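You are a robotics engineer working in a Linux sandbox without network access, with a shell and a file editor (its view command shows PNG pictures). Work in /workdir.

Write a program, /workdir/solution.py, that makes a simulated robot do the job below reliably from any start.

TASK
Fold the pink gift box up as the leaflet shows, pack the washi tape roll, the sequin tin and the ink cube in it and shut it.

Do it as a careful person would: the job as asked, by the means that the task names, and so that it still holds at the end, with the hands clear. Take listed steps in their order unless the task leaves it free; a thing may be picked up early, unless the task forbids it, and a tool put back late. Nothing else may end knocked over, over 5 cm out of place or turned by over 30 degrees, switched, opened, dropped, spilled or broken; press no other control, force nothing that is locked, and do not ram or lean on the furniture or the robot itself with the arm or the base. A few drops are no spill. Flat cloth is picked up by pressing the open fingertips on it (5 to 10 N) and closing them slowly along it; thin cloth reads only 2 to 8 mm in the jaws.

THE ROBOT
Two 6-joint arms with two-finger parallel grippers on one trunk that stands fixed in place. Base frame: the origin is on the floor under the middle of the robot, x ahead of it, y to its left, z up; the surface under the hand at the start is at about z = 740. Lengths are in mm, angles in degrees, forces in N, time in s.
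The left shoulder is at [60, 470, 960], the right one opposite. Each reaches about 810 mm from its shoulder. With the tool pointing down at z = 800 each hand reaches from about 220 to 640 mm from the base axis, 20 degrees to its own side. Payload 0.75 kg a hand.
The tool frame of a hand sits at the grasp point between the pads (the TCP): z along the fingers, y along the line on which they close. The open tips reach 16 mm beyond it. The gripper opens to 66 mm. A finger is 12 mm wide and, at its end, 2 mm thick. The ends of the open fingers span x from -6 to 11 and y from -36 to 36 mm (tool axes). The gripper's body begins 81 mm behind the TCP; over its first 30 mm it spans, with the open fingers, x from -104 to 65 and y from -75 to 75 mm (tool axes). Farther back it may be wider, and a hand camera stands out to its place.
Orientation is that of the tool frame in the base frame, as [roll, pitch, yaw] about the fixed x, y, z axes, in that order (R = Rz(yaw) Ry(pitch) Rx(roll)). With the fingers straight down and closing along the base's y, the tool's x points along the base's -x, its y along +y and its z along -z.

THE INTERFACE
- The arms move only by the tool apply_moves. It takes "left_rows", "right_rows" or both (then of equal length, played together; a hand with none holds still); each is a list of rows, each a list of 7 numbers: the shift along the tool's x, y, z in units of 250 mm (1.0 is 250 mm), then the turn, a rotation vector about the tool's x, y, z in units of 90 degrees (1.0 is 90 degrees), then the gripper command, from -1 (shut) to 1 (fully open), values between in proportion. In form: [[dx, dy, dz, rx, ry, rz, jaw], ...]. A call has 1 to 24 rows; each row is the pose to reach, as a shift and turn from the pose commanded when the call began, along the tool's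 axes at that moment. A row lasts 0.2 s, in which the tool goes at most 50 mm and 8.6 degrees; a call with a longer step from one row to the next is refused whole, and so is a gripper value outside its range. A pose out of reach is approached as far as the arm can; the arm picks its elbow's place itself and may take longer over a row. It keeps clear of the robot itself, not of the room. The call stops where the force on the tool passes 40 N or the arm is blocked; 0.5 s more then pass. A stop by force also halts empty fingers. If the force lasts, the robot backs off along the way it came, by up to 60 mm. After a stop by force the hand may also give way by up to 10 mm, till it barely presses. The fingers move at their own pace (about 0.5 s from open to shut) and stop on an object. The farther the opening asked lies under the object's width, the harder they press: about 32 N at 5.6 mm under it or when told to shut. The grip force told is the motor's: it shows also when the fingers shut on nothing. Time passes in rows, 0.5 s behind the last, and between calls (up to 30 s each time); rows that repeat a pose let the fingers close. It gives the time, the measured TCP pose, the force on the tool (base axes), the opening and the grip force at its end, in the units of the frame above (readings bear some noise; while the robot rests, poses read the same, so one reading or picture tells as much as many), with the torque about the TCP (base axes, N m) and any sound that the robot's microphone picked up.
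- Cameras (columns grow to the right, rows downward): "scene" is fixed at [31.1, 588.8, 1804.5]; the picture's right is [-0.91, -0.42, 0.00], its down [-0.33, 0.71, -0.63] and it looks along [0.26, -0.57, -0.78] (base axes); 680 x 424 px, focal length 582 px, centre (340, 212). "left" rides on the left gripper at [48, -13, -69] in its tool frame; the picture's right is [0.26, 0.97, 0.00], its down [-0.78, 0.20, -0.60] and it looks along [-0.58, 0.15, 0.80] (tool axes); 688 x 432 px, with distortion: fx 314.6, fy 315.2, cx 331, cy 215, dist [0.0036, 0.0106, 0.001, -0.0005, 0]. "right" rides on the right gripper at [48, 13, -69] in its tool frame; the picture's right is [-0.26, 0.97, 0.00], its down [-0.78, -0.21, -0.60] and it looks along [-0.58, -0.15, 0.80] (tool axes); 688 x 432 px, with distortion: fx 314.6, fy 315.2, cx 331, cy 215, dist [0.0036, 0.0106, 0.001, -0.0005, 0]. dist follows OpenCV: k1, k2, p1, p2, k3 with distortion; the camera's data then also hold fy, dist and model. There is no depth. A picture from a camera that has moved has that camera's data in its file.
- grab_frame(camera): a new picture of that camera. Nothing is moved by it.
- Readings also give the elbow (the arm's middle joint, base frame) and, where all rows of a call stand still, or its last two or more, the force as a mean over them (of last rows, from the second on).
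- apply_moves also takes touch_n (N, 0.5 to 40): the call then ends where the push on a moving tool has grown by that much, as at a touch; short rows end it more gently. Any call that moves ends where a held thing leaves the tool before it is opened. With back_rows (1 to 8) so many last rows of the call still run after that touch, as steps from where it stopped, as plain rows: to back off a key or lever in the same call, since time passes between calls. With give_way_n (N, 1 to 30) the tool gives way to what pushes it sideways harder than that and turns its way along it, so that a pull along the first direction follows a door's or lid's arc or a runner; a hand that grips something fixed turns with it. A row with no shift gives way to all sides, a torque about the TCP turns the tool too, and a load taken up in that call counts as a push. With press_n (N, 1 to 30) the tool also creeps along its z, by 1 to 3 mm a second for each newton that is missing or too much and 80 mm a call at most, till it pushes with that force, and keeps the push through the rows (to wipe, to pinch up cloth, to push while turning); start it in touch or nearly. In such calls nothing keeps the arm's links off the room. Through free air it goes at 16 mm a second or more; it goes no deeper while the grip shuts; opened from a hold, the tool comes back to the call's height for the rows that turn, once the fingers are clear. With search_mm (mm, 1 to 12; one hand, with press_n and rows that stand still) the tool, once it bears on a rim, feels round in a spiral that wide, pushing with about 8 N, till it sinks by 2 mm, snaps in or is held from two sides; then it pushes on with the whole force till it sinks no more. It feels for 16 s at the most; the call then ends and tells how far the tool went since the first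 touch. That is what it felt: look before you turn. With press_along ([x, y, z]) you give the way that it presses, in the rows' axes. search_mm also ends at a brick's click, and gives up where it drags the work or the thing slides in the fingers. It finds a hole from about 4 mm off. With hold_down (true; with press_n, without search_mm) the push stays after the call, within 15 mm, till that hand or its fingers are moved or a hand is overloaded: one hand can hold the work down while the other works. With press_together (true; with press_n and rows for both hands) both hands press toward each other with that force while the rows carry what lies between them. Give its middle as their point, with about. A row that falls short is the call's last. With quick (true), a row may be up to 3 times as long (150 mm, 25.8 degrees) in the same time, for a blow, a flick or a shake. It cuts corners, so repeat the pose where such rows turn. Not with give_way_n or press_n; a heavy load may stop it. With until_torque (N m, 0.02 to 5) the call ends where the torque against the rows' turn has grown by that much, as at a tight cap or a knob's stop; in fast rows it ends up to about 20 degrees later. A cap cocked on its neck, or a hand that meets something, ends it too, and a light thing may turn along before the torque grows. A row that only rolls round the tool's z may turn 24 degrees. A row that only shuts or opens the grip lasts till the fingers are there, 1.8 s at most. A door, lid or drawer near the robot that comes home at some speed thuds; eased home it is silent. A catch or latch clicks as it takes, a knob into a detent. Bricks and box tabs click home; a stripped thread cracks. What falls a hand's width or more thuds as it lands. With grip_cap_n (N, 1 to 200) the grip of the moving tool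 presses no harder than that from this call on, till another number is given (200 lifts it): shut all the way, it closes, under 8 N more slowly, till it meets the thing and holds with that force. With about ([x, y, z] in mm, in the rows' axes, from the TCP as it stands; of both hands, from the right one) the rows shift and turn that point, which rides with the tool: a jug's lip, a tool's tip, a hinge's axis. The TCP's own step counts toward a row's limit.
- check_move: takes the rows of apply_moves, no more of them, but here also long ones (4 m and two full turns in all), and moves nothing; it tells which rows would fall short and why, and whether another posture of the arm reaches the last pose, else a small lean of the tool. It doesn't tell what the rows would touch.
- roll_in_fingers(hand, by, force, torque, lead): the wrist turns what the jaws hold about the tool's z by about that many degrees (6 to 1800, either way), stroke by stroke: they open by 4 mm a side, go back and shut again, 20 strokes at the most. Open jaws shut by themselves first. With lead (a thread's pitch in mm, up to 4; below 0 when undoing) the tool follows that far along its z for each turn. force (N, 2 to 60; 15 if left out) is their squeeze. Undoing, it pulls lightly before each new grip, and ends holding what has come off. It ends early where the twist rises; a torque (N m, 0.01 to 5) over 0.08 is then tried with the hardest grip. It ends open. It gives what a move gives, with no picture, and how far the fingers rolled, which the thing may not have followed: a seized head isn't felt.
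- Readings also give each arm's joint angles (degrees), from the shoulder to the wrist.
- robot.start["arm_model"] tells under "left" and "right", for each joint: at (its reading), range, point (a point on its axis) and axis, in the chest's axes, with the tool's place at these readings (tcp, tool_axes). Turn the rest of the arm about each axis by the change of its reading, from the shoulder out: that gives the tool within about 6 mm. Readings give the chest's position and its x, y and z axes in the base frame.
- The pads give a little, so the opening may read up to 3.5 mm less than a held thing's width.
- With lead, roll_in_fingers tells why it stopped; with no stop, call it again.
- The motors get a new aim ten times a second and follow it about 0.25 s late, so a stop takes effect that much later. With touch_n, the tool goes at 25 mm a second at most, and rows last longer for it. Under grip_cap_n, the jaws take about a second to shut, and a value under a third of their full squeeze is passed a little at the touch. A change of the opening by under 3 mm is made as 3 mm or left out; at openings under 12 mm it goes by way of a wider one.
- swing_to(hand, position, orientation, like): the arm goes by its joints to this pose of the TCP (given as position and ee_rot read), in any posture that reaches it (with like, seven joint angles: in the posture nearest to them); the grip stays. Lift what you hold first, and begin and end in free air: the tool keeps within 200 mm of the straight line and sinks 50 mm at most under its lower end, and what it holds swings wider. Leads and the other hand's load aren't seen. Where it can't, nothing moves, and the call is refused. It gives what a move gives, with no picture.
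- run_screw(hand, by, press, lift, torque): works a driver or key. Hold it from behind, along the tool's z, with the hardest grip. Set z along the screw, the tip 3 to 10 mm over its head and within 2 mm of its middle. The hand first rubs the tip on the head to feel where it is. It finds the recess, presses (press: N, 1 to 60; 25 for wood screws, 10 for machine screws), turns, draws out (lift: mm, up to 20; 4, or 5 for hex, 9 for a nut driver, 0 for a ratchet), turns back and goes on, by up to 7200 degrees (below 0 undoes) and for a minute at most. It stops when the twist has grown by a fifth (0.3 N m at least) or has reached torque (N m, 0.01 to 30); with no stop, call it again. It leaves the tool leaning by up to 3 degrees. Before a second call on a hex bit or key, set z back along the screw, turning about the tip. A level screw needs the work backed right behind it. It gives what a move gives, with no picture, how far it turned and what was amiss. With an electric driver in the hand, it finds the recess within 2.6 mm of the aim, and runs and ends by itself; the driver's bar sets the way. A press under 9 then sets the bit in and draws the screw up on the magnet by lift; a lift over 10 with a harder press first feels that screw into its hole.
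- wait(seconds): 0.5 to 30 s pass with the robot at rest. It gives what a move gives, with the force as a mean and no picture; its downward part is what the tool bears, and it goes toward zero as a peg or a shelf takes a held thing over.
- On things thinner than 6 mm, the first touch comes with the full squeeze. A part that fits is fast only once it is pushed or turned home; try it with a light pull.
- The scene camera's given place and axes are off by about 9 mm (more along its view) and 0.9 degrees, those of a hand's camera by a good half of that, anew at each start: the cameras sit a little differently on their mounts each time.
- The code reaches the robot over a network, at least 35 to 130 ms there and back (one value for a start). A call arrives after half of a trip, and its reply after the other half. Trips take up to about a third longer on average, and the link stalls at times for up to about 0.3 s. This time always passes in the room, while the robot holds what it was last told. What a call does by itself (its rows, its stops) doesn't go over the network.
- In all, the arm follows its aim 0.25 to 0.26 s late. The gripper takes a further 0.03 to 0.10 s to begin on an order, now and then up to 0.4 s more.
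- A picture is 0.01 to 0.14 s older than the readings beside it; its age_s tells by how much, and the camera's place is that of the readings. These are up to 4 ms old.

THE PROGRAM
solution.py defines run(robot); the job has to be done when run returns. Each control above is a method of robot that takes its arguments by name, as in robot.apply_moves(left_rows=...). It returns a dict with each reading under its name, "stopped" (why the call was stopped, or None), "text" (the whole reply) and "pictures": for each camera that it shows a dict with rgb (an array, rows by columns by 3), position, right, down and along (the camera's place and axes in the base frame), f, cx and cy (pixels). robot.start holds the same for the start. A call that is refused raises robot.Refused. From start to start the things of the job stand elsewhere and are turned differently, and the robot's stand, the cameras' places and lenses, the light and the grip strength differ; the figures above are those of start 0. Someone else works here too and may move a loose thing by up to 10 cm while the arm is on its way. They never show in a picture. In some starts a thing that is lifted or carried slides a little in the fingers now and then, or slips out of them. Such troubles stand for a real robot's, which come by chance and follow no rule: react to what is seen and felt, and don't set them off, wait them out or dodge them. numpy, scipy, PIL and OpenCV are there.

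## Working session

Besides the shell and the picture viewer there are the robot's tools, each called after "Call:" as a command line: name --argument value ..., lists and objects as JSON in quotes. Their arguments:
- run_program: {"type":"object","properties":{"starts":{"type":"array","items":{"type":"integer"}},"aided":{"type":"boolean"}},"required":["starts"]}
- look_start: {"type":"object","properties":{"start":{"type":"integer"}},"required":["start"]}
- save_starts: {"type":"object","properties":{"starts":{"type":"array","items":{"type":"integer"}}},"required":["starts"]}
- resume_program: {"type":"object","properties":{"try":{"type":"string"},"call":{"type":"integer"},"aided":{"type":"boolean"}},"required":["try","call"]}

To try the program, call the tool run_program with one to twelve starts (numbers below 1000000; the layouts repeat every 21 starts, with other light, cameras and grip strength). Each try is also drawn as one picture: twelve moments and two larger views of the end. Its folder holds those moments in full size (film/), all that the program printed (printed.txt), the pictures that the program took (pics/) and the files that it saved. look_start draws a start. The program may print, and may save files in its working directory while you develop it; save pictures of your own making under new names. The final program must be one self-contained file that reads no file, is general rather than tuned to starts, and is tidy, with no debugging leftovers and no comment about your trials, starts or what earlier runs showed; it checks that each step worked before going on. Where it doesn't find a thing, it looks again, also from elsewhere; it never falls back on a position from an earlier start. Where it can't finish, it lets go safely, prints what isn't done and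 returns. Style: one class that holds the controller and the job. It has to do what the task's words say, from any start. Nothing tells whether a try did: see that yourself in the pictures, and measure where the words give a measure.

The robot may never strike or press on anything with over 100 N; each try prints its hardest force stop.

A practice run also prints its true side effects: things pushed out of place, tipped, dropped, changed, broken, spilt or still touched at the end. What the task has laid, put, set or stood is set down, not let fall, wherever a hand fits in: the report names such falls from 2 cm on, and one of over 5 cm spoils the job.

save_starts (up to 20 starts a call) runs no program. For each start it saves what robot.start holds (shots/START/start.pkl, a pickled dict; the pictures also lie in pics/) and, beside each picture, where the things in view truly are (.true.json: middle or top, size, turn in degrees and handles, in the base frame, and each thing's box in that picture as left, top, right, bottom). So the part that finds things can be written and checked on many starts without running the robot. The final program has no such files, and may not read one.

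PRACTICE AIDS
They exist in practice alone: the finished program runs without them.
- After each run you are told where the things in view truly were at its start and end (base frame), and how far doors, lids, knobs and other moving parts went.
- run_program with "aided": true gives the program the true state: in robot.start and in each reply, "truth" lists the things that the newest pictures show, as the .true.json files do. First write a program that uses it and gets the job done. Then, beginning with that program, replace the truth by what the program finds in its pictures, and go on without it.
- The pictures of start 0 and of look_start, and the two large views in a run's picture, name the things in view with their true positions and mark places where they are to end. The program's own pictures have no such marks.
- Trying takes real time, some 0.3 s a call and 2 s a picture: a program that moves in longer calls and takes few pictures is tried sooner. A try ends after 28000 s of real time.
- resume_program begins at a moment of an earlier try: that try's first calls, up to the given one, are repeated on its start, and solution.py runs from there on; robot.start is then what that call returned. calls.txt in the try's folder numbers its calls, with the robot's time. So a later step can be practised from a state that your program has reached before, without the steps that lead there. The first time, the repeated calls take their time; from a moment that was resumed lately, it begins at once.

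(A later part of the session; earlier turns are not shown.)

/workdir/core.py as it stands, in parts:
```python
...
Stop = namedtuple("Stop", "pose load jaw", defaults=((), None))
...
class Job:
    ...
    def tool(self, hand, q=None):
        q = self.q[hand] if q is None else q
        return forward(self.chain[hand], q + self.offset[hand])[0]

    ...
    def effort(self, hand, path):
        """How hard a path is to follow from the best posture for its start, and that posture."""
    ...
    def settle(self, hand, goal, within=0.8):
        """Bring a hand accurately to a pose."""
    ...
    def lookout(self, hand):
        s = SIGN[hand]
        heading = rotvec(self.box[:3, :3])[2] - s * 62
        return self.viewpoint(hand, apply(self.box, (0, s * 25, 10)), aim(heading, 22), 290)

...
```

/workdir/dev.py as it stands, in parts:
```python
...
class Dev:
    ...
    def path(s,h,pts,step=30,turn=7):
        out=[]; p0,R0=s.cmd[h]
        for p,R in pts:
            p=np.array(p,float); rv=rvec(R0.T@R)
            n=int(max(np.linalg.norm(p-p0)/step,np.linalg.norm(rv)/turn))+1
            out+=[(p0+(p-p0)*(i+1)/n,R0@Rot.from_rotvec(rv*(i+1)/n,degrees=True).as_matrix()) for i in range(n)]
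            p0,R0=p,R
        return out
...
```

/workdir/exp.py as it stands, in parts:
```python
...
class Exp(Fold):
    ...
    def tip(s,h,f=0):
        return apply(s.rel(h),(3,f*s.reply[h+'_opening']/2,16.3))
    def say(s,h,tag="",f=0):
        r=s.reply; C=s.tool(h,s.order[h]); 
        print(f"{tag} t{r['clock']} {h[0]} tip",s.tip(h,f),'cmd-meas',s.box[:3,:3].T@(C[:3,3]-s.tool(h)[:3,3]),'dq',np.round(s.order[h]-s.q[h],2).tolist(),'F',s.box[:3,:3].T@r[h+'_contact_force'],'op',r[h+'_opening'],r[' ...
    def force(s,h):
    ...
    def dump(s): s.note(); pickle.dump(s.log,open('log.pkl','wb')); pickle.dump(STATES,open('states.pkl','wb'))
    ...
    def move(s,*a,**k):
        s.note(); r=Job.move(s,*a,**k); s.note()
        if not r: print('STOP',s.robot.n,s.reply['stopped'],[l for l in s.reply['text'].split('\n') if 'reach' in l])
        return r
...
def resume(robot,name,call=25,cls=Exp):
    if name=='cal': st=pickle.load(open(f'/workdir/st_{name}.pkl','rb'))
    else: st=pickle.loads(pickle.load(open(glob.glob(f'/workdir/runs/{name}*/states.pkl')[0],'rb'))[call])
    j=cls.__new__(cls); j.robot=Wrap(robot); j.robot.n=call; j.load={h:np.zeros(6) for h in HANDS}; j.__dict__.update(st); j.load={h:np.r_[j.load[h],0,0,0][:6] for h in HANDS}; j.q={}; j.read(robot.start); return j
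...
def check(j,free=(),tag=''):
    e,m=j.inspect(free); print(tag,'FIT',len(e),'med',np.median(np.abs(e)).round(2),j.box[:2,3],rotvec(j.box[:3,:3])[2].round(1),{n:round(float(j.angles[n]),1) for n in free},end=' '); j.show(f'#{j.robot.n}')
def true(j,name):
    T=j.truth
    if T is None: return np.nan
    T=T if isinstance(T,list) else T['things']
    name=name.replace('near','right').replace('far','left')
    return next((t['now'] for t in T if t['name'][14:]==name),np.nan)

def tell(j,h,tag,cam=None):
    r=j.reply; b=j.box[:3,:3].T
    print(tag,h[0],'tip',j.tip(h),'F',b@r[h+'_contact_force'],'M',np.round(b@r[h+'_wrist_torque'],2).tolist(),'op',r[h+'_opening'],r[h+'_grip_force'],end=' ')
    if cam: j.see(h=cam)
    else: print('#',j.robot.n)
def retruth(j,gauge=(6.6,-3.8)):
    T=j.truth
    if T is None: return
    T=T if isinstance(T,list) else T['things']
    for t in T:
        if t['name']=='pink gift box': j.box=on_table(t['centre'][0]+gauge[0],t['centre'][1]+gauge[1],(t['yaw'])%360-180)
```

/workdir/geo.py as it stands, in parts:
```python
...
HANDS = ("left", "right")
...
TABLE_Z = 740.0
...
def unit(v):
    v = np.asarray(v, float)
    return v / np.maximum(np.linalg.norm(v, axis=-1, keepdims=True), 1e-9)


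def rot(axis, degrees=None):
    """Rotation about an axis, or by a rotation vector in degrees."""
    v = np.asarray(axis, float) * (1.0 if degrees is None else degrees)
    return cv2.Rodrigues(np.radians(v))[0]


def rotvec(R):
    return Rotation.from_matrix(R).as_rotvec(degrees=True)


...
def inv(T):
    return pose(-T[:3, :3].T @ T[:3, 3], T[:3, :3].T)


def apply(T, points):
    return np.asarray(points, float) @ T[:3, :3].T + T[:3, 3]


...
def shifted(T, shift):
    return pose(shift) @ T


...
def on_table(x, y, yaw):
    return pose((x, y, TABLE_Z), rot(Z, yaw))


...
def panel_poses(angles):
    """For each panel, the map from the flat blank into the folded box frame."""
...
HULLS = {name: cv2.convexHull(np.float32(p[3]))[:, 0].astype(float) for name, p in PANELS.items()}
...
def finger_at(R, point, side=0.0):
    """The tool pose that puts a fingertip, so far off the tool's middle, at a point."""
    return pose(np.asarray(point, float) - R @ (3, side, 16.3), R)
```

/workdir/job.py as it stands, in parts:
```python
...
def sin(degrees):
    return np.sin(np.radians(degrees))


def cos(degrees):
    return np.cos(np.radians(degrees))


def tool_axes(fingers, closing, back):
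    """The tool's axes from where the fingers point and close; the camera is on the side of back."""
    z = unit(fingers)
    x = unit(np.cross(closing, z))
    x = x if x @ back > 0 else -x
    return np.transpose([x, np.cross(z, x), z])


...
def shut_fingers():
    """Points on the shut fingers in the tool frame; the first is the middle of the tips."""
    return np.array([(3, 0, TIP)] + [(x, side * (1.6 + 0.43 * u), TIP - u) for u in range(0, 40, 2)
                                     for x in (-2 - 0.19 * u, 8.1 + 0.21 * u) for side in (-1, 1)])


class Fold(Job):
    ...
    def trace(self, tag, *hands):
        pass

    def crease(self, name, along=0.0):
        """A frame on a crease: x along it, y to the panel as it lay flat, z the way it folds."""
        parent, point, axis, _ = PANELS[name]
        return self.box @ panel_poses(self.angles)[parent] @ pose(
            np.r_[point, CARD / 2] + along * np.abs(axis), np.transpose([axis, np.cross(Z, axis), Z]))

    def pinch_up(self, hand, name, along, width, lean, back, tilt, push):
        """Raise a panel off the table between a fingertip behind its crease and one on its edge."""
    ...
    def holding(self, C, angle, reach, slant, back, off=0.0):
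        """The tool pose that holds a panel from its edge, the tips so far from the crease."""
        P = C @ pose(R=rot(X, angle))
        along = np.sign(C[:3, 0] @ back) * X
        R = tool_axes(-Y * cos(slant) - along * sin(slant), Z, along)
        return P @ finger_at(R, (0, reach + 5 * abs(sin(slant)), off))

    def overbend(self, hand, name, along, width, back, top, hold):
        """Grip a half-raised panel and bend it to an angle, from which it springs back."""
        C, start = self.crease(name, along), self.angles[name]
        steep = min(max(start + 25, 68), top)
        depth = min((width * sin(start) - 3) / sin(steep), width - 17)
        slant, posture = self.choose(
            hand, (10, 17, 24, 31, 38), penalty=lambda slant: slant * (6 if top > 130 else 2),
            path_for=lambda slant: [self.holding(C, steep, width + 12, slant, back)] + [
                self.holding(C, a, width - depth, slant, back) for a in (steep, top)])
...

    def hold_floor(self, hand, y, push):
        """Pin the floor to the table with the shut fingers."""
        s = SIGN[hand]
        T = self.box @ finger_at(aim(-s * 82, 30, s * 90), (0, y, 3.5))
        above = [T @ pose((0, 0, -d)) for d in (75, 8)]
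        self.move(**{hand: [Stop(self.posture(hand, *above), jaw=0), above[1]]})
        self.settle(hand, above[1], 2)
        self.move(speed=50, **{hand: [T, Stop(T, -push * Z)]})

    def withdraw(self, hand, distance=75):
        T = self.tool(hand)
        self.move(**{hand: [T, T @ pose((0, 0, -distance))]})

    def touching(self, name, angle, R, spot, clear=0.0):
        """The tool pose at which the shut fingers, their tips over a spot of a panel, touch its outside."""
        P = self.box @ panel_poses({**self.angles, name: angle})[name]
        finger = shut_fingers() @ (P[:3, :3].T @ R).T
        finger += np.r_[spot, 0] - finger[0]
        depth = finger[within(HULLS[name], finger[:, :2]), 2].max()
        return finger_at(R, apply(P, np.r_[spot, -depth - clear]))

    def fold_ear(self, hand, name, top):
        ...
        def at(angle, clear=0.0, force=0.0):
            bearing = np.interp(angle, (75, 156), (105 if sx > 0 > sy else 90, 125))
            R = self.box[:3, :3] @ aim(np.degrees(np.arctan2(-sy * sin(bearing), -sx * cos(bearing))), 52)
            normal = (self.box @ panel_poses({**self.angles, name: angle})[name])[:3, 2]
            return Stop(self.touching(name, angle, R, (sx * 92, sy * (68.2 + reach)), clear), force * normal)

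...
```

View /workdir/v/a.png

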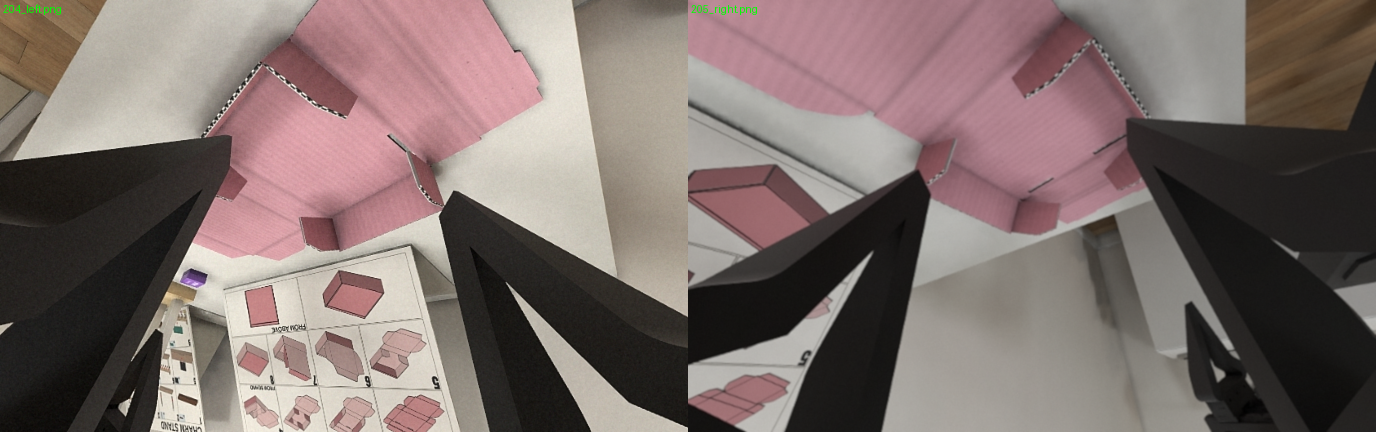

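```bash
cd /workdir
cat > clear.py <<'E'
"""dev: clearance of the gripper model from card, table and the other hand"""
from geo import *
def boxpts(x,y,z,n=8):
    g=np.stack(np.meshgrid(*[np.linspace(a,b,max(2,int((b-a)/n)+1)) for a,b in (x,y,z)],indexing='ij'),-1)
    m=np.zeros(g.shape[:3],bool); m[[0,-1]]=1; m[:,[0,-1]]=1; m[:,:,[0,-1]]=1
    return g[m]
BODY={h:dict(rail=boxpts((-25,35),(-54,54),(-125,-81)),d405=boxpts((-104,-25),(-22,22),(-135,-81)),
   cam=boxpts((35,65),(-13*s-15,-13*s+15),(-100,-66)),wrist=boxpts((-30,30),(-30,30),(-260,-125),12)) for h,s in (('left',1),('right',-1))}
def fingers(op,lo=0,hi=97):
    return np.array([(x,s*(op/2+t),16.3-u) for u in np.arange(lo,hi,3.) for x in np.linspace(-2-.19*u,8.1+.21*u,4) for t in np.linspace(.3,1.6+.43*u,3) for s in (-1,1)])
def sdist(name,T,P):
    L=apply(inv(T),P); a=HULLS[name]; d=unit(np.roll(a,-1,0)-a); out=np.c_[d[:,1],-d[:,0]]
    e=(L[:,:2]@out.T-(a*out).sum(1)).max(1); h=np.abs(L[:,2]-1.5)-1.5
    return np.hypot(np.maximum(e,0),np.maximum(h,0))
def clearance(hand,T,op,box,angles,skip=()):
    """{(part,panel):mm}"""
    poses=panel_poses(angles); out={}
    for part,P in {**BODY[hand],'finger':fingers(op,22)}.items():
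        P=apply(inv(box)@T,P); out[part,'table']=P[:,2].min()
        for n,Q in poses.items():
            if n not in skip: out[part,n]=sdist(n,Q,P).min()
    return out
def cloud(hand,T,op): return apply(T,np.vstack(list(BODY[hand].values())+[fingers(op)]))
def apart(A,B):
    from scipy.spatial import cKDTree
    return cKDTree(A).query(B)[0].min()
def worst(c,n=3): return [(k[0]+'/'+k[1],round(float(v))) for k,v in sorted(c.items(),key=lambda kv:kv[1])[:n]]
E
cat > dry.py <<'E'
"""kinematic dry run of solution.py: python dry.py [v]"""
import sys,os; sys.path.insert(0,'/workdir'); os.makedirs('/tmp/dry',exist_ok=True); os.chdir('/tmp/dry')
import exp,clear; from exp import *
import importlib.util,inspect as I
def where():
    return next((f'{f.function}:{f.lineno}' for f in I.stack()[2:] if f.filename.endswith(('job.py','solution.py'))),'')
class Fake:
    Refused=RuntimeError
    def __init__(s): s.start={'fake':1}; s.t=0; s.j=None
    def rep(s):
        r=dict(stopped=None,text='',clock=s.t,pictures={})
        for h in HANDS: r.update({h+'_opening':max(s.j.jaw[h],2),h+'_grip_force':0,h+'_contact_force':np.zeros(3),h+'_wrist_torque':np.zeros(3)})
        return r
    def apply_moves(s,**k):
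        for h in HANDS:
            if h+'_rows' in k:
                R=np.vstack([np.zeros(7),k[h+'_rows']]); 
                for a,b in zip(R,R[1:]):
                    d=np.linalg.norm(a[:3]-b[:3])*250; an=np.linalg.norm(rotvec(rot(a[3:6]*90).T@rot(b[3:6]*90)))
                    if d>50 or an>8.6: print('ROW TOO LONG',h,d,an)
                n=len(R)-1
        s.t+=.2*n+.5; return s.rep()
    def wait(s,seconds): s.t+=seconds; return s.rep()
F=Fake()
def read(j,r):
    F.j=j; j.reply=F.rep(); j.q={h:j.aimed[h].copy() for h in HANDS}
Job.read=read
plan0=Job.plan
def plan(j,h,path,speed):
    st=plan0(j,h,path,speed); o=HANDS[h=='left']; W={}; other=clear.cloud(o,j.tool(o,j.aimed[o]),j.jaw[o])
    for q,_,_,_,jaw in st[::2]+st[-1:]:
        T=j.tool(h,q)
        if T[2,3]<900:
            for k,v in clear.clearance(h,T,jaw,j.box,j.angles,getattr(j,'moving',())).items():
                if v<(1.5 if k[0]=='finger' else 6): W[k]=min(v,W.get(k,99))
        d=clear.apart(other,clear.cloud(h,T,jaw))
        if d<25: W['hand','hand']=min(d,W.get(('hand','hand'),99))
    Q=np.array([x[0] for x in st])
    if Q[:,2].min()<40: W['elbow','']=Q[:,2].min()
    if W: print('!',where(),h[0],clear.worst(W,5))
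    return st
Job.plan=plan
def look(j,h): j.robot.n+=1; return None
Exp.look=look
Exp.locate=lambda j,v,free=(),**k:(np.zeros(3),None)
sp=importlib.util.spec_from_file_location('sol','/workdir/solution.py'); m=importlib.util.module_from_spec(sp); sp.loader.exec_module(m)
if len(sys.argv)<2:
    import io,contextlib
    buf=io.StringIO()
    try:
        with contextlib.redirect_stdout(buf): m.run(F)
    finally: print('\n'.join(l for l in buf.getvalue().split('\n') if 'TOO' in l or l.startswith('!')))
else: m.run(F)
print('dry ok',round(F.t))
E
python - <<'E'
s=open('/workdir/job.py').read()
s=s.replace('''    def touching(self, name, angle, R, spot, clear=0.0):
        """The tool pose at which the shut fingers, their tips over a spot of a panel, touch its outside."""
        P = self.box @ panel_poses({**self.angles, name: angle})[name]
''','''    def panel(self, name, angles):
        return self.box @ panel_poses({**self.angles, **angles})[name]

    def touching(self, name, angles, R, spot, clear=0.0):
        """The tool pose at which the shut fingers, their tips over a spot of a panel, touch its outside."""
        P = self.panel(name, angles)
''')
s=s.replace('''            normal = (self.box @ panel_poses({**self.angles, name: angle})[name])[:3, 2]
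            return Stop(self.touching(name, angle, R,''','''            normal = self.panel(name, {name: angle})[:3, 2]
            return Stop(self.touching(name, {name: angle}, R,''')
s+='''
    def roll_front(self):
        """Raise the front wall, roll the inner wall over the ears and squeeze its tabs home."""
        hand, start, B = "left", self.angles["inner"], self.box[:3, :3]

        def state(front, curl):
            inner = max(start, curl / 2)
            return {"front": front, "rim": curl - inner, "inner": inner}

        def axes(lean):
            return B @ tool_axes(-Z * cos(lean) - Y * sin(lean), Y * cos(lean) - Z * sin(lean), self.side * X)

        def pushing(front, curl, lean, reach, force, clear=0.0):
            angles = state(front, curl)
            T = self.touching("inner", angles, axes(lean), (0, 123.3 + reach), clear)
            T = shifted(T, Z * max(0, TABLE_Z + 2 - apply(T, shut_fingers())[:, 2].min()))
            return Stop(T, force * self.panel("inner", angles)[:3, 2], 0)

        def astride(curl, reach, force, lean=0.0, spare=0.0):
            P, R = self.panel("inner", state(90, curl)), axes(lean)
            tip = apply(P, (0, 123.3 + reach, 0))
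            opening = (73 - apply(inv(self.box), tip)[1]) / cos(lean) + spare
            return Stop(finger_at(R, tip, -np.sign(R[:, 1] @ B[:, 1]) * opening / 2), -force * Z, opening)

        first = pushing(0, start, 52, 30, 0, 3).pose
        outside = shifted(first, B @ (0, 25, 4))
        rising = [pushing(*p) for p in ((0, start, 52, 28, 0.5), (15, start, 52, 26, 1), (30, start, 52, 26, 1.5),
                                        (45, start + 5, 50, 27, 2), (60, start + 12, 48, 28, 2.5),
                                        (75, start + 22, 44, 30, 3), (90, 62, 36, 31, 3.5))]
        over = [pushing(90, 76, 24, 31, 4), pushing(90, 90, 12, 31, 4.5)]
        down = [astride(*p) for p in ((92, 31, 4.5, 8, 8), (105, 31, 5, 4, 5), (120, 30, 5, 0, 2), (135, 29, 4.5),
                                      (150, 28, 3.5), (165, 28, 2))]
        posture = self.posture(hand, shifted(outside, 50 * Z), first, rising[-1].pose, down[-1].pose)
        self.move(**{hand: [Stop(posture, jaw=0), outside]})
        self.settle(hand, outside, 1.5)
        self.moving = ("front", "rim", "inner")
        for part in (rising[:3], rising[3:5], rising[5:], over):
            self.move(speed=70, **{hand: part})
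            self.settle(hand, part[-1].pose, 4)
            self.trace("push", hand)
        for part in (down[:1], down[1:3], down[3:]):
            self.move(speed=50, options=dict(grip_cap_n=200), **{hand: part})
            self.trace("down", hand)
        shut = astride(180, 28, 0)._replace(jaw=0)
        self.move(speed=50, rest=6, **{hand: [shut]})
        self.trace("shut", hand)
        self.read(self.robot.wait(seconds=3))
        self.move(rest=2, **{hand: [shut._replace(jaw=24)]})
        self.trace("open", hand)
        self.move(**{hand: [shifted(shut.pose, 70 * Z)]})
        self.angles.update({"front": 90, "rim": 90, "inner": 90})
'''
open('/workdir/job.py','w').write(s)
E
cat > solution.py <<'E'
import sys; sys.path.insert(0,'/workdir')
from exp import *
def run(robot):
    j=resume(robot,'035',168)
    try: go(j)
    finally: j.dump()
def go(j):
    fake=j.robot.start.get('fake'); j.box=on_table(428.2,63,9); j.angles.update({'near side':75,'far side':64,'near front ear':79,'far front ear':79,'near back ear':90,'far back ear':90})
    j.trace=lambda t,*hs:[tell(j,k,t,'scene') for k in hs]
    j.move(right=[shifted(j.tool('right'),(-60,-120,0))])
    j.moving=('inner',)
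    j.pinch_up('left','inner',0,43,0,j.box[:3,0],50,12); tell(j,'left','off','left')
    if true(j,'inner wall')<15: return
    if not fake: j.angles['inner']=true(j,'inner wall')
    j.moving=()
    j.hold_floor('right',-22,16)
    j.side=1
    j.roll_front(); tell(j,'left','end','left')
    j.withdraw('right')
    check(j)
E
python dry.py
```

```text
Traceback (most recent call last):
  File "/workdir/dry.py", line 51, in <module>
    with contextlib.redirect_stdout(buf): m.run(F)
                                          ~~~~~^^^
  File "/workdir/solution.py", line 5, in run
    try: go(j)
         ~~^^^
  File "/workdir/solution.py", line 18, in go
    j.roll_front(); tell(j,'left','end','left')
    ~~~~~~~~~~~~^^
  File "/workdir/job.py", line 216, in roll_front
    posture = self.posture(hand, shifted(outside, 50 * Z), first, rising[-1].pose, down[-1].pose)
  File "/workdir/core.py", line 93, in posture
    return self.choose(hand, [path], list)[1]
           ~~~~~~~~~~~^^^^^^^^^^^^^^^^^^^^
  File "/workdir/core.py", line 89, in choose
    raise Failed(f"the {hand} hand cannot reach {path_for(choices[0])[0][:3, 3].round()}")
core.Failed: the left hand cannot reach [395. 256. 807.]
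```

```bash
cd /workdir && python - <<'E'
s=open('dry.py').read()
s=s.replace("def look(j,h)",'''choose0=Job.choose
def choose(j,h,choices,path_for,penalty=lambda c:0):
    try: return choose0(j,h,choices,path_for,penalty)
    except Failed:
        for T in path_for(choices[0]):
            c,q=j.effort(h,[T]); print('! pose',T[:3,3],'z',T[:3,2].round(2).tolist(),'wrist d',round(np.linalg.norm(T[:3,3]-200*T[:3,2]-j.chain[h]['points'][1])),q)
        print('! limits',j.chain[h]['limits'].T.tolist()); raise
Job.choose=choose
def look(j,h)''')
s=s.replace("    finally: print(","    except Failed as e: print('FAILED',e,where()); sys.exit()\n    finally: print(")
open('dry.py','w').write(s)
E
python dry.py; sed -i 's/j.side=1/j.side=-1/' solution.py; python dry.py
```

```text
FAILED the left hand cannot reach [395. 256. 807.] 
! pose [398.5 231.3 753.3] z [0.12, -0.78, -0.62] wrist d 335 [ 14.6  37.4 124.4 -81.5 -44.7 -67.5]
! pose [417.2 113.1 821.6] z [0.09, -0.58, -0.81] wrist d 416 [  35.1   29.3  104.7 -125.5  -28.8   -0.7]
! pose [415.1 126.4 777.3] z [0.0, 0.0, -1.0] wrist d 494 [  43.8   41.6   82.2   -0.3   58.3 -127.6]
! limits [[-172.0, -101.0, 19.0, -172.0, -102.0, -172.0], [172.0, 67.0, 175.0, 172.0, 123.0, 172.0]]

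dry ok 62
```

Call:
resume_program --try "035_start3" --call 168 --aided true

```text
start 3: the program ran to its end; ended at 393 s after 49 calls; force stops 0; side effects: none; picture: runs/036_start3/film.png
truly, at the start (base frame, mm): pink gift box middle [416.0, 35.0, 741.0], turned 179.0 degrees; washi tape roll middle [380.0, -333.0, 750.0], turned -89.0 degrees; pink gift box inside top [416.0, 33.0, 743.0], turned 179.0 degrees; sequin tin middle [453.0, -317.0, 750.0], turned -84.0 degrees; ink cube middle [537.0, -336.0, 750.0], turned -82.0 degrees; pink gift box right side middle [312.0, 37.0, 741.0], turned to 0.0 degrees (shut 90.0, open 0.0); price board middle [409.0, -487.0, 777.0], turned -90.0 degrees; ball nut middle [329.0, -455.0, 752.0], turned -90.0 degrees; pink gift box right front ear middle [314.0, 134.0, 741.0], turned to -0.0 degrees (shut 90.0, open 0.0); pink gift box lid flap middle [411.0, -233.0, 741.0], turned to 0.0 degrees (shut 90.0, open 0.0); pink gift box front wall middle [418.0, 129.0, 741.0], turned to -0.0 degrees (shut 90.0, open 0.0); pink gift box right back ear middle [310.0, -57.0, 741.0], turned to 0.0 degrees (shut 90.0, open 0.0); header sign middle [489.0, -487.0, 779.0], turned -90.0 degrees; pink gift box wall top middle [419.0, 155.0, 741.0], turned to -0.0 degrees (shut 90.0, open 0.0); pink gift box back wall middle [414.0, -59.0, 741.0], turned to -0.0 degrees (shut 90.0, open 0.0); stand post middle [574.0, -452.0, 835.0], turned -90.0 degrees
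truly, at the end (base frame, mm): pink gift box middle [431.0, 54.0, 741.0], turned -171.0 degrees; washi tape roll middle [380.0, -333.0, 750.0], turned -89.0 degrees; pink gift box inside top [431.0, 53.0, 743.0], turned -171.0 degrees; sequin tin middle [453.0, -317.0, 750.0], turned -84.0 degrees; ink cube middle [537.0, -336.0, 750.0], turned -82.0 degrees; pink gift box right back ear middle [380.0, -23.0, 769.0], turned to 89.2 degrees (shut 90.0, open 0.0); pink gift box inner wall middle [414.0, 165.0, 780.0], turned to 90.7 degrees (shut 90.0, open 0.0); pink gift box right front ear middle [361.0, 118.0, 770.0], turned to 79.2 degrees (shut 90.0, open 0.0); pink gift box wall top middle [413.0, 170.0, 758.0], turned to 1.5 degrees (shut 90.0, open 0.0); pink gift box right lid wing middle [367.0, -144.0, 742.0], turned to 0.5 degrees (shut 90.0, open 0.0); pink gift box right side middle [345.0, 41.0, 764.0], turned to 76.7 degrees (shut 90.0, open 0.0); pink gift box front wall middle [417.0, 146.0, 749.0], turned to 19.6 degrees (shut 90.0, open 0.0); pink gift box back wall middle [445.0, -39.0, 742.0], turned to 0.0 degrees (shut 90.0, open 0.0); pink gift box lid middle [459.0, -127.0, 742.0], turned to -0.0 degrees (shut 90.0, open 0.0); pink gift box left back ear middle [502.0, -3.0, 769.0], turned to 91.0 degrees (shut 90.0, open 0.0); pink gift box left front ear middle [478.0, 136.0, 770.0], turned to 79.0 degrees (shut 90.0, open 0.0)
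truly, parts that move: pink gift box right side turns from 90 (shut) to 0 (open) degrees: 0 at the start, 0 to 86.1 on the way, 76.7 at the end; pink gift box right front ear turns from 90 (shut) to 0 (open) degrees: -0 at the start, -1.1 to 152 on the way, 79.2 at the end; pink gift box lid flap turns from 90 (shut) to 0 (open) degrees: 0 at the start, 0 to 0.2 on the way, 0.2 at the end; pink gift box front wall turns from 90 (shut) to 0 (open) degrees: -0 at the start, -0.4 to 87.2 on the way, 19.6 at the end; pink gift box right back ear turns from 90 (shut) to 0 (open) degrees: 0 at the start, -1.1 to 171.1 on the way, 89.2 at the end; pink gift box wall top turns from 90 (shut) to 0 (open) degrees: -0 at the start, -0.3 to 13.6 on the way, 1.5 at the end; pink gift box back wall turns from 90 (shut) to 0 (open) degrees: -0 at the start, -0.2 to 0.1 on the way, 0 at the end; pink gift box right lid wing turns from 90 (shut) to 0 (open) degrees: 0.6 at the start, 0.5 to 0.6 on the way, 0.5 at the end
nt wall': 73.4, 'right back ear': 89.3, 'right front ear': 84.2, 'left front ear': 91.6, 'right side': 74.7, 'left back ear': 91.0, 'left side': 66.8}
push l tip [ 1.6 33.8 58.8] F [-2.5 -1.  28.6] M [-0.41, -0.03, 0.18] op 0.0 16.1 #200  TRUTH [([428.0, 58.0, 741.0], 9.0, 0)] {'inner wall': 80.9, 'wall top': 10.1, 'front wall': 81.9, 'right back ear': 89.3, 'right front ear': 90.1, 'left front ear': 107.8, 'right side': 76.4, 'left back ear': 91.0, 'left side': 71.9}
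down l tip [ 0.1 81.5 30.8] F [2.5 1.4 3.1] M [-0.07, -0.08, -0.01] op 45.6 0.8 #202  TRUTH [([428.0, 58.0, 741.0], 9.0, 0)] {'inner wall': 103.2, 'front wall': 6.3, 'wall top': 6.9, 'right front ear': 79.2, 'left front ear': 73.2, 'right back ear': 89.3, 'right side': 76.8, 'left back ear': 91.0, 'left side': 77.4}
down l tip [-0.8 88.2  8.5] F [-5.3  9.6  9.1] M [0.04, -0.08, 0.01] op 37.2 3.0 #204  TRUTH [([428.0, 58.0, 741.0], 9.0, 0)] {'inner wall': 130.1, 'wall top': 6.0, 'right front ear': 79.2, 'left front ear': 73.2, 'right back ear': 89.3, 'right side': 76.8, 'left back ear': 91.0, 'left side': 77.4}
down l tip [-0.7 90.4  5.6] F [-0.8  3.1 25.9] M [0.77, 0.28, 0.21] op 27.7 19.7 #206  TRUTH [([428.0, 57.0, 741.0], 9.0, 0)] {'inner wall': 155.6, 'right front ear': 79.2, 'left front ear': 79.0, 'right back ear': 89.3, 'right side': 76.8, 'left back ear': 91.0, 'left side': 77.4}
shut l tip [-0.  90.3  6.5] F [ 0.5 -0.2 11.6] M [0.46, 0.18, 0.04] op 26.0 18.2 #208  TRUTH [([428.0, 57.0, 741.0], 9.0, 0)] {'inner wall': 153.1, 'right front ear': 79.2, 'left front ear': 79.0, 'right back ear': 89.3, 'right side': 76.8, 'left back ear': 91.0, 'left side': 77.4}
open l tip [ 3.  75.  10.3] F [-1.   6.9  1.9] M [0.26, 0.08, -0.08] op 25.2 1.7 #211  TRUTH [([431.0, 55.0, 741.0], 9.0, 0)] {'inner wall': 155.0, 'wall top': 8.0, 'right front ear': 79.5, 'left front ear': 79.6, 'right back ear': 89.2, 'right side': 76.8, 'left back ear': 91.0, 'left side': 77.3}
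end l tip [-8.9 61.5 82.7] F [-0.  -0.9 -3.9] M [-0.14, -0.17, -0.02] op 24.4 0.0 #213  TRUTH [([431.0, 55.0, 741.0], 9.0, 0)] {'inner wall': 90.8, 'right back ear': 89.2, 'right side': 76.7, 'right front ear': 79.2, 'left back ear': 91.0, 'front wall': 19.6, 'left side': 76.8, 'left front ear': 79.0}
 FIT 346 med 1.19 [439.2  47. ] 8.5 {} #217 TRUTH [([431.0, 54.0, 741.0], 9.0, 0)] {'right back ear': 89.2, 'inner wall': 90.7, 'right front ear': 79.2, 'right side': 76.7, 'front wall': 19.6, 'left back ear': 91.0, 'left front ear': 79.0}
```

```bash
cd /workdir && cut -c1-330 runs/036_start3/printed.txt | sed -e "s/'right back ear': [0-9.]*,\?//; s/'left back ear': [0-9.]*,\?//" | head -12; ls runs/036_start3/pics/*.png
```

```text
down l tip [ -0.7 147.1   1.3] F [ 0.8 -1.4 18.8] M [0.35, 0.03, 0.01] op 53.8 0.0 #173  TRUTH [([422.0, 67.0, 742.0], 9.0, 0)] {'right front ear': 79.1, 'left front ear': 78.9, 'right side': 74.7, 'left side': 64.3,  }
shut l tip [ -1.2 144.3   1.5] F [-2.9  3.3 16.8] M [-0.36, -0.09, 0.01] op 46.5 7.5 #175  TRUTH [([422.0, 68.0, 742.0], 9.0, 0)] {'right front ear': 79.1, 'left front ear': 78.9, 'right side': 74.7, 'left side': 64.3,  }
top l tip [  1.3 133.8  18.4] F [-8.3 12.  24.7] M [-0.3, -0.0, -0.01] op 44.2 7.0 #177  TRUTH [([425.0, 65.0, 741.0], 9.0, 0)] {'inner wall': 41.2, 'wall top': 8.7, 'right front ear': 79.1, 'left front ear': 78.9, 'right side': 74.7, 'left side': 64.3,  }
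off l tip [  0.2 140.2  72.4] F [ 5.  -6.5 -3.6] M [-0.1, -0.1, -0.05] op 56.6 0.2 #180  TRUTH [([428.0, 57.0, 742.0], 9.0, 0)] {'inner wall': 21.2, 'right front ear': 78.9, 'left front ear': 78.7, 'right side': 74.7, 'left side': 64.3,  }
push l tip [  0.2 137.1  43. ] F [-1.1  1.5 -6.9] M [-0.13, 0.04, -0.07] op 0.0 15.6 #190  TRUTH [([428.0, 58.0, 741.0], 9.0, 0)] {'inner wall': 31.4, 'wall top': 6.9,  'front wall': 14.6, 'right side': 74.7,  'left side': 64.3, 'right front ear': 78.9, 'left front ear': 78.7}
push l tip [ 1.5 98.  74.7] F [ 0.7  2.9 -4.8] M [-0.13, 0.08, -0.08] op 0.0 15.5 #192  TRUTH [([428.0, 58.0, 741.0], 9.0, 0)] {'inner wall': 36.5, 'wall top': 9.3,  'front wall': 46.5, 'right side': 74.7,  'right front ear': 78.9, 'left front ear': 78.7, 'left side': 64.3}
push l tip [ 1.4 43.  65.5] F [-3.1  4.4  6.1] M [-0.07, 0.17, -0.07] op 0.0 15.7 #194  TRUTH [([428.0, 58.0, 741.0], 9.0, 0)] {'inner wall': 71.2, 'wall top': 13.6, 'front wall': 73.4,  'right front ear': 84.2, 'left front ear': 91.6, 'right side': 74.7,  'left side': 66.8}
push l tip [ 1.6 33.8 58.8] F [-2.5 -1.  28.6] M [-0.41, -0.03, 0.18] op 0.0 16.1 #200  TRUTH [([428.0, 58.0, 741.0], 9.0, 0)] {'inner wall': 80.9, 'wall top': 10.1, 'front wall': 81.9,  'right front ear': 90.1, 'left front ear': 107.8, 'right side': 76.4,  'left side': 71.9}
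down l tip [ 0.1 81.5 30.8] F [2.5 1.4 3.1] M [-0.07, -0.08, -0.01] op 45.6 0.8 #202  TRUTH [([428.0, 58.0, 741.0], 9.0, 0)] {'inner wall': 103.2, 'front wall': 6.3, 'wall top': 6.9, 'right front ear': 79.2, 'left front ear': 73.2,  'right side': 76.8,  'left side': 77.4}
down l tip [-0.8 88.2  8.5] F [-5.3  9.6  9.1] M [0.04, -0.08, 0.01] op 37.2 3.0 #204  TRUTH [([428.0, 58.0, 741.0], 9.0, 0)] {'inner wall': 130.1, 'wall top': 6.0, 'right front ear': 79.2, 'left front ear': 73.2,  'right side': 76.8,  'left side': 77.4}
down l tip [-0.7 90.4  5.6] F [-0.8  3.1 25.9] M [0.77, 0.28, 0.21] op 27.7 19.7 #206  TRUTH [([428.0, 57.0, 741.0], 9.0, 0)] {'inner wall': 155.6, 'right front ear': 79.2, 'left front ear': 79.0,  'right side': 76.8,  'left side': 77.4}
shut l tip [-0.  90.3  6.5] F [ 0.5 -0.2 11.6] M [0.46, 0.18, 0.04] op 26.0 18.2 #208  TRUTH [([428.0, 57.0, 741.0], 9.0, 0)] {'inner wall': 153.1, 'right front ear': 79.2, 'left front ear': 79.0,  'right side': 76.8,  'left side': 77.4}
runs/036_start3/pics/209_right.png
runs/036_start3/pics/214_scene.png
runs/036_start3/pics/216_scene.png
runs/036_start3/pics/218_scene.png
runs/036_start3/pics/221_left.png
runs/036_start3/pics/232_scene.png
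runs/036_start3/pics/234_scene.png
runs/036_start3/pics/236_scene.png
runs/036_start3/pics/242_scene.png
runs/036_start3/pics/244_scene.png
runs/036_start3/pics/246_scene.png
runs/036_start3/pics/248_scene.png
runs/036_start3/pics/250_scene.png
runs/036_start3/pics/253_scene.png
runs/036_start3/pics/255_left.png
runs/036_start3/pics/258_left.png
runs/036_start3/pics/259_right.png
```

```bash
cd /workdir
python - <<'E'
s=open('/workdir/job.py').read()
a=s.index("    def overbend("); b=s.index("    def hold_floor(")
s=s[:a]+'''    def overbend(self, hand, name, along, width, back, top):
        """Grip a half-raised panel, turn it over and press it to an angle, from which it springs back."""
        C, start = self.crease(name, along), self.angles[name]
        steep, turned, rest = np.clip(start + 25, 68, 110), 132, 0.655 * (top - 11)
        depth = min((width * sin(start) - 3) / sin(steep), width - 21)
        reach = width - depth

        def around(slant, angle, opening, out=0.0, clear=0.0):
            turn = steep - angle
            return Stop(self.holding(C, steep, width * cos(turn) - depth + out, slant, back,
                                     opening / 2 - width * sin(turn) - CARD / 2 - clear), jaw=opening)

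        def held(slant, angle):
            return Stop(self.holding(C, angle, reach, slant, back), -2 * Z)

        def pressing(slant, angle, tool, force, out=0.0, clear=0.0):
            lead = angle - tool
            opening = max(depth * sin(lead) + 9 + 2 * clear, 12)
            T = self.holding(C, tool, reach * cos(lead) + CARD / 2 * sin(lead) + out, slant, back,
                             reach * sin(lead) - CARD / 2 * cos(lead) + opening / 2 - clear)
            return Stop(T, force * (C[:3, :3] @ (0, -sin(angle + 15), cos(angle + 15))), opening)

        wide = min(depth * np.tan(np.radians(steep - start)) + 22, 60)
        slant, posture = self.choose(
            hand, (10, 17, 24, 31, 38), penalty=lambda slant: 5 * slant,
            path_for=lambda slant: [around(slant, start, wide, depth + 20, 9).pose, held(slant, steep).pose,
                                    held(slant, turned).pose, pressing(slant, top, 104, 0).pose])
        print("!", name, "slant", slant, posture)
        self.move(**{hand: [Stop(posture, jaw=wide), around(slant, start, wide, 0, 9)]})
        self.moving = (name,)
        way = [around(slant, a, depth * np.tan(np.radians(steep - a)) + CARD) for a in np.linspace(start, steep, 4)]
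        self.move(speed=50, rest=3, options=dict(grip_cap_n=200), **{hand: way[:-1] + [way[-1]._replace(jaw=0)]})
        self.trace("closed", hand)
        self.move(speed=110, **{hand: [held(slant, a) for a in np.linspace(steep, turned, 7)]})
        self.trace("turned", hand)
        force = 170 / reach
        way = [pressing(slant, a, t, force) for a, t in zip(np.linspace(turned + 2, top - 6, 4), np.linspace(turned - 6, 104, 4))]
        self.move(speed=70, **{hand: [held(slant, turned)._replace(load=way[0].load)] + way})
        self.trace("pressed", hand)
        self.settle(hand, pressing(slant, top, 104, force).pose, 0.6)
        self.trace("top", hand)
        self.read(self.robot.wait(seconds=6))
        way = [pressing(slant, a, 104, f) for a, f in zip(np.linspace(top, rest + 5, 5), np.linspace(force, 0, 5))]
        self.move(speed=80, **{hand: way + [pressing(slant, rest, min(rest, 104), 0, out, 12) for out in (0, depth + 30)]})
        self.angles[name], self.moving = rest, ()

'''+s[b:]
a=s.index("    def roll_front(")
s=s[:a]+'''    def roll_front(self):
        """Raise the front wall, roll the inner wall over the ears and squeeze its tabs home."""
        hand, start, B = "left", self.angles["inner"], self.box[:3, :3]

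        def axes(lean):
            return B @ tool_axes(-Z * cos(lean) - Y * sin(lean), Y * cos(lean) - Z * sin(lean), -X)

        def pushing(front, rim, inner, reach, lean, opening, force, clear=0.0):
            angles, R = {"front": front, "rim": rim, "inner": inner}, axes(lean)
            T = self.touching("inner", angles, R, (0, 123.3 + reach), clear)
            T = shifted(T, Z * max(0, TABLE_Z + 2 - apply(T, shut_fingers())[:, 2].min()))
            outward = R[:, 1] * np.sign(R[:, 1] @ B[:, 1])
            return Stop(shifted(T, outward * opening / 2), force * self.panel("inner", angles)[:3, 2], opening)

        def astride(rim, inner, reach, force, spare):
            R = axes(0)
            tip = apply(self.panel("inner", {"front": 90, "rim": rim, "inner": inner}), (0, 123.3 + reach, 0))
            opening = 73 + spare - apply(inv(self.box), tip)[1]
            return Stop(finger_at(R, tip, -np.sign(R[:, 1] @ B[:, 1]) * opening / 2), B @ (0, spare / 3, -force), opening)

        first = pushing(0, 0, start, 30, 52, 0, 0, 3).pose
        outside = shifted(first, B @ (0, 25, 4))
        rising = [pushing(*p) for p in (
            (0, 0, start, 28, 52, 0, 0.5), (15, 7, start + 8, 26, 52, 0, 1), (30, 8, start + 12, 26, 52, 0, 1.2),
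            (45, 9, start + 15, 27, 48, 14, 1.5), (60, 11, start + 25, 28, 42, 36, 2), (75, 13, 62, 30, 30, 52, 2.5),
            (86, 14, 80, 30, 16, 56, 3), (90, 15, 98, 30, 6, 52, 3))]
        down = [astride(*p) for p in ((16, 110, 30, 3, 8), (20, 122, 29, 3, 2), (30, 128, 28, 3, 0))]
        posture = self.posture(hand, shifted(outside, 50 * Z), first, rising[-1].pose, down[-1].pose)
        self.move(options=dict(grip_cap_n=200), **{hand: [Stop(posture, jaw=0), outside]})
        self.settle(hand, outside, 1.5)
        self.moving = ("front", "rim", "inner")
        for part in (rising[:3], rising[3:5], rising[5:7], rising[7:], down[:1], down[1:2], down[2:]):
            self.move(speed=70, **{hand: part})
            self.trace("push", hand)
        shut = astride(90, 90, 26, 2, 0)._replace(jaw=0)
        self.move(speed=50, rest=6, **{hand: [shut]})
        self.trace("shut", hand)
        self.read(self.robot.wait(seconds=3))
        self.move(rest=2, **{hand: [Stop(shut.pose, jaw=24)]})
        self.trace("open", hand)
        self.move(**{hand: [shifted(shut.pose, 70 * Z)]})
        self.angles.update({"front": 90, "rim": 90, "inner": 90})
        self.moving = ()
'''
open('/workdir/job.py','w').write(s)
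s=open('/workdir/exp.py').read()
s+='''
SHORT={'right side':'nS','left side':'fS','right front ear':'nFE','left front ear':'fFE','right back ear':'nBE','left back ear':'fBE','front wall':'FW','wall top':'RIM','inner wall':'IN','back wall':'BW','lid':'LID','lid flap':'FLAP','right lid wing':'nW','left lid wing':'fW'}
LAST={}
def things(j):
    T=j.truth
    return [] if T is None else T if isinstance(T,list) else T['things']
def changes(j):
    now={SHORT.get(t['name'][14:],t['name']):t['now'] for t in things(j) if 'now' in t}
    out=' '.join(f'{k}={v:.0f}' for k,v in now.items() if abs(v-LAST.get(k,0))>1.2)
    LAST.update({k:v for k,v in now.items() if abs(v-LAST.get(k,0))>1.2})
    for t in things(j):
        if t['name']=='pink gift box':
            b=(round(t['centre'][0]),round(t['centre'][1]),round(t['yaw']%360-180),t['tilt'])
            if b!=LAST.get('box'): out+=f' box{b}'; LAST['box']=b
    return out
def tell(j,h,tag,cam=None):
    r=j.reply; b=j.box[:3,:3].T; heard=[l for l in r['text'].split('\\n') if 'sound' in l.lower() or 'click' in l.lower()]
    if cam: j.look(cam)
    print(f'#{j.robot.n}',tag,h[0],'tip',j.tip(h).round().astype(int).tolist(),'F',(b@r[h+'_contact_force']).round().astype(int).tolist(),'op',r[h+'_opening'],'|',changes(j),*heard)
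def settruth(j,gauge=(6.6,-3.8)):
    retruth(j,gauge)
    for n in j.angles:
        v=true(j,{'front':'front wall','rim':'wall top','inner':'inner wall','back':'back wall','flap':'lid flap'}.get(n,n).replace(' wing',' lid wing'))
        if v==v: j.angles[n]=v
'''
open('/workdir/exp.py','w').write(s)
E
grep -n "pinch_up\|overbend" runs/033_start3/solution.py runs/031_start3/solution.py; cat runs/033_start3/solution.py | tail -12
```

```text
runs/033_start3/solution.py:14:            j.pinch_up(h,name,35,45,20,back,60,17); tell(j,h,'off','right'); retruth(j)
runs/033_start3/solution.py:19:            j.overbend(h,name,42,45,back,top,hold); tell(j,h,'off','right'); retruth(j)
runs/031_start3/solution.py:12:        j.pinch_up(h,name,35,45,20,back,62); tell(j,h,'off','right'); retruth(j)
runs/031_start3/solution.py:16:            j.overbend(h,name,42,45,back,top,hold); tell(j,h,'off','right'); retruth(j)
    for name in ('far side',):
        back=j.box[:3,1]
        for k in range(2):
            j.pinch_up(h,name,35,45,20,back,60,17); tell(j,h,'off','right'); retruth(j)
            if not fake: j.angles[name]=true(j,name)
            if j.angles[name]>24: break
        else: return
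        for top,hold in ((108,2),(139,6)):
            j.overbend(h,name,42,45,back,top,hold); tell(j,h,'off','right'); retruth(j)
            if not fake: j.angles[name]=true(j,name)
            if j.angles[name]<40: return
    check(j,('near side','far side'))
```

```bash
cd /workdir && cat > solution.py <<'E'
import sys; sys.path.insert(0,'/workdir')
from exp import *
def run(robot):
    j=resume(robot,'026',35)
    try: go(j)
    finally: j.dump()
def go(j):
    fake=j.robot.start.get('fake')
    j.trace=lambda t,*hs:[tell(j,k,t,'scene') for k in hs]
    def peek(h):
        j.move(**{h:[Stop(j.posture(h,j.lookout(h)),jaw=66)]}); tell(j,h,'peek',h); settruth(j)
    print('!',j.box[:2,3],rotvec(j.box[:3,:3]))
    j.hold_floor('right',-175,14)
    h='left'
    for name,push in (('near side',12),('far side',17)):
        back=j.box[:3,1]; j.moving=(name,)
        j.pinch_up(h,name,35,45,20,back,62,push); peek(h)
        if j.angles[name]<20: return
        j.overbend(h,name,42,45,back,152); peek(h)
        if j.angles[name]<70: return
    j.withdraw('right')
    check(j)
E
python dry.py
```

```text
! [425.4  54.9] [0.  0.  6.7]
! near side slant 10 [ 66.1  26.3 109.9 -35.   34.2   8.3]
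! far side slant 38 [  22.5   61.    49.  -134.8  -70.9  111.3]
dry ok 111
```

Call:
resume_program --try "026_start3" --call 35 --aided true

```text
start 3: the program ran to its end; ended at 208 s after 72 calls; force stops 0; side effects: none; picture: runs/037_start3/film.png
truly, at the start (base frame, mm): pink gift box middle [416.0, 35.0, 741.0], turned 179.0 degrees; washi tape roll middle [380.0, -333.0, 750.0], turned -89.0 degrees; pink gift box inside top [416.0, 33.0, 743.0], turned 179.0 degrees; sequin tin middle [453.0, -317.0, 750.0], turned -84.0 degrees; ink cube middle [537.0, -336.0, 750.0], turned -82.0 degrees; pink gift box right side middle [312.0, 37.0, 741.0], turned to 0.0 degrees (shut 90.0, open 0.0); price board middle [409.0, -487.0, 777.0], turned -90.0 degrees; ball nut middle [329.0, -455.0, 752.0], turned -90.0 degrees; pink gift box right front ear middle [314.0, 134.0, 741.0], turned to -0.0 degrees (shut 90.0, open 0.0); pink gift box lid flap middle [411.0, -233.0, 741.0], turned to 0.0 degrees (shut 90.0, open 0.0); pink gift box front wall middle [418.0, 129.0, 741.0], turned to -0.0 degrees (shut 90.0, open 0.0); pink gift box right back ear middle [310.0, -57.0, 741.0], turned to 0.0 degrees (shut 90.0, open 0.0); header sign middle [489.0, -487.0, 779.0], turned -90.0 degrees; pink gift box wall top middle [419.0, 155.0, 741.0], turned to -0.0 degrees (shut 90.0, open 0.0); pink gift box back wall middle [414.0, -59.0, 741.0], turned to -0.0 degrees (shut 90.0, open 0.0); stand post middle [574.0, -452.0, 835.0], turned -90.0 degrees
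truly, at the end (base frame, mm): pink gift box middle [409.0, 59.0, 742.0], turned -170.0 degrees; washi tape roll middle [380.0, -333.0, 750.0], turned -89.0 degrees; pink gift box inside top [410.0, 58.0, 743.0], turned -170.0 degrees; sequin tin middle [453.0, -317.0, 750.0], turned -84.0 degrees; ink cube middle [537.0, -336.0, 750.0], turned -82.0 degrees; pink gift box right front ear middle [306.0, 139.0, 764.0], turned to -10.2 degrees (shut 90.0, open 0.0); pink gift box right back ear middle [340.0, -48.0, 764.0], turned to -10.4 degrees (shut 90.0, open 0.0); pink gift box right lid wing middle [349.0, -140.0, 742.0], turned to 0.6 degrees (shut 90.0, open 0.0); pink gift box wall top middle [388.0, 178.0, 742.0], turned to 0.3 degrees (shut 90.0, open 0.0); pink gift box inner wall middle [384.0, 203.0, 742.0], turned to -0.0 degrees (shut 90.0, open 0.0); pink gift box front wall middle [393.0, 152.0, 742.0], turned to 0.1 degrees (shut 90.0, open 0.0); pink gift box back wall middle [426.0, -33.0, 742.0], turned to -0.0 degrees (shut 90.0, open 0.0); pink gift box lid middle [441.0, -121.0, 742.0], turned to 0.0 degrees (shut 90.0, open 0.0); pink gift box right side middle [328.0, 45.0, 764.0], turned to 87.0 degrees (shut 90.0, open 0.0); pink gift box lid flap middle [456.0, -204.0, 742.0], turned to 0.3 degrees (shut 90.0, open 0.0); pink gift box left lid wing middle [534.0, -107.0, 742.0], turned to 0.2 degrees (shut 90.0, open 0.0)
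truly, parts that move: pink gift box right side turns from 90 (shut) to 0 (open) degrees: 0 at the start, 0 to 147 on the way, 87 at the end; pink gift box right front ear turns from 90 (shut) to 0 (open) degrees: -0 at the start, -24.9 to 0.1 on the way, -10.2 at the end; pink gift box lid flap turns from 90 (shut) to 0 (open) degrees: 0 at the start, 0 to 0.3 on the way, 0.3 at the end; pink gift box front wall turns from 90 (shut) to 0 (open) degrees: -0 at the start, -0 to 0.1 on the way, 0.1 at the end; pink gift box right back ear turns from 90 (shut) to 0 (open) degrees: 0 at the start, -25.3 to 0 on the way, -10.4 at the end; pink gift box wall top turns from 90 (shut) to 0 (open) degrees: -0 at the start, -0 to 0.3 on the way, 0.3 at the end; pink gift box back wall turns from 90 (shut) to 0 (open) degrees: -0 at the start, -0.1 to 0.1 on the way, -0 at the end; pink gift box right lid wing turns from 90 (shut) to 0 (open) degrees: 0.6 at the start, 0.6 to 0.6 on the way, 0.6 at the end
! [425.4  54.9] [0.  0.  6.7]
#48 down l tip [-106, 31, 4] F [2, -1, 21] op 54.9 |  box(419, 59, 7, 0)
#50 shut l tip [-102, 31, 3] F [-2, 5, 23] op 47.3 |  box(418, 59, 7, 0)
#52 top l tip [-92, 31, 22] F [-10, 12, 28] op 42.8 | nS=58 box(419, 59, 7, 0)
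#56 peek l tip [-73, 126, 160] F [4, -5, -1] op 64.4 | 
! near side slant 10 [ 66.2  26.4 109.7 -34.9  34.4   8.6]
#59 closed l tip [-93, 41, 20] F [-2, 2, -5] op 3.9 | nS=60
#61 turned l tip [-66, 41, 18] F [-8, 6, 5] op 2.8 | nS=131
#63 pressed l tip [-53, 41, 14] F [-1, -5, 7] op 24.1 | nS=138 nFE=-4 nBE=-5 box(420, 59, 7, 0)
#68 top l tip [-50, 41, 11] F [-7, 2, 18] op 26.3 | nS=145 nFE=-20 nBE=-20
#72 peek l tip [-72, 126, 158] F [3, -5, -1] op 66.1 | nBE=-10 nFE=-10 box(422, 60, 6, 0)
#78 down l tip [106, 32, 3] F [-12, 8, 18] op 53.8 | 
#80 shut l tip [103, 32, 3] F [7, -7, 6] op 47.6 |  box(423, 60, 6, 0)
#82 top l tip [86, 37, 11] F [1, 2, 24] op 0.0 | fS=3 box(422, 60, 6, 0)
#86 peek l tip [-73, 127, 161] F [3, -5, -2] op 65.5 | 
! far side slant 38 [  22.3   62.6   45.8 -135.3  -72.6  112. ]
#90 closed l tip [85, 42, 18] F [11, -6, -5] op 0.0 |  box(409, 60, 10, 0)
#92 turned l tip [64, 44, 19] F [2, -1, 2] op 0.0 | 
#94 pressed l tip [44, 42, 9] F [-3, 2, 5] op 23.8 | 
#99 top l tip [49, 42, 12] F [2, -2, 2] op 24.1 | 
#103 peek l tip [-72, 126, 161] F [4, -5, -2] op 63.8 | 
 FIT 434 med 0.44 [417.   56.2] 9.8 {} #107 TRUTH [([409.0, 59.0, 742.0], 10.0, 0)] {'right front ear': -10.2, 'right back ear': -10.4, 'right side': 87.0}
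```

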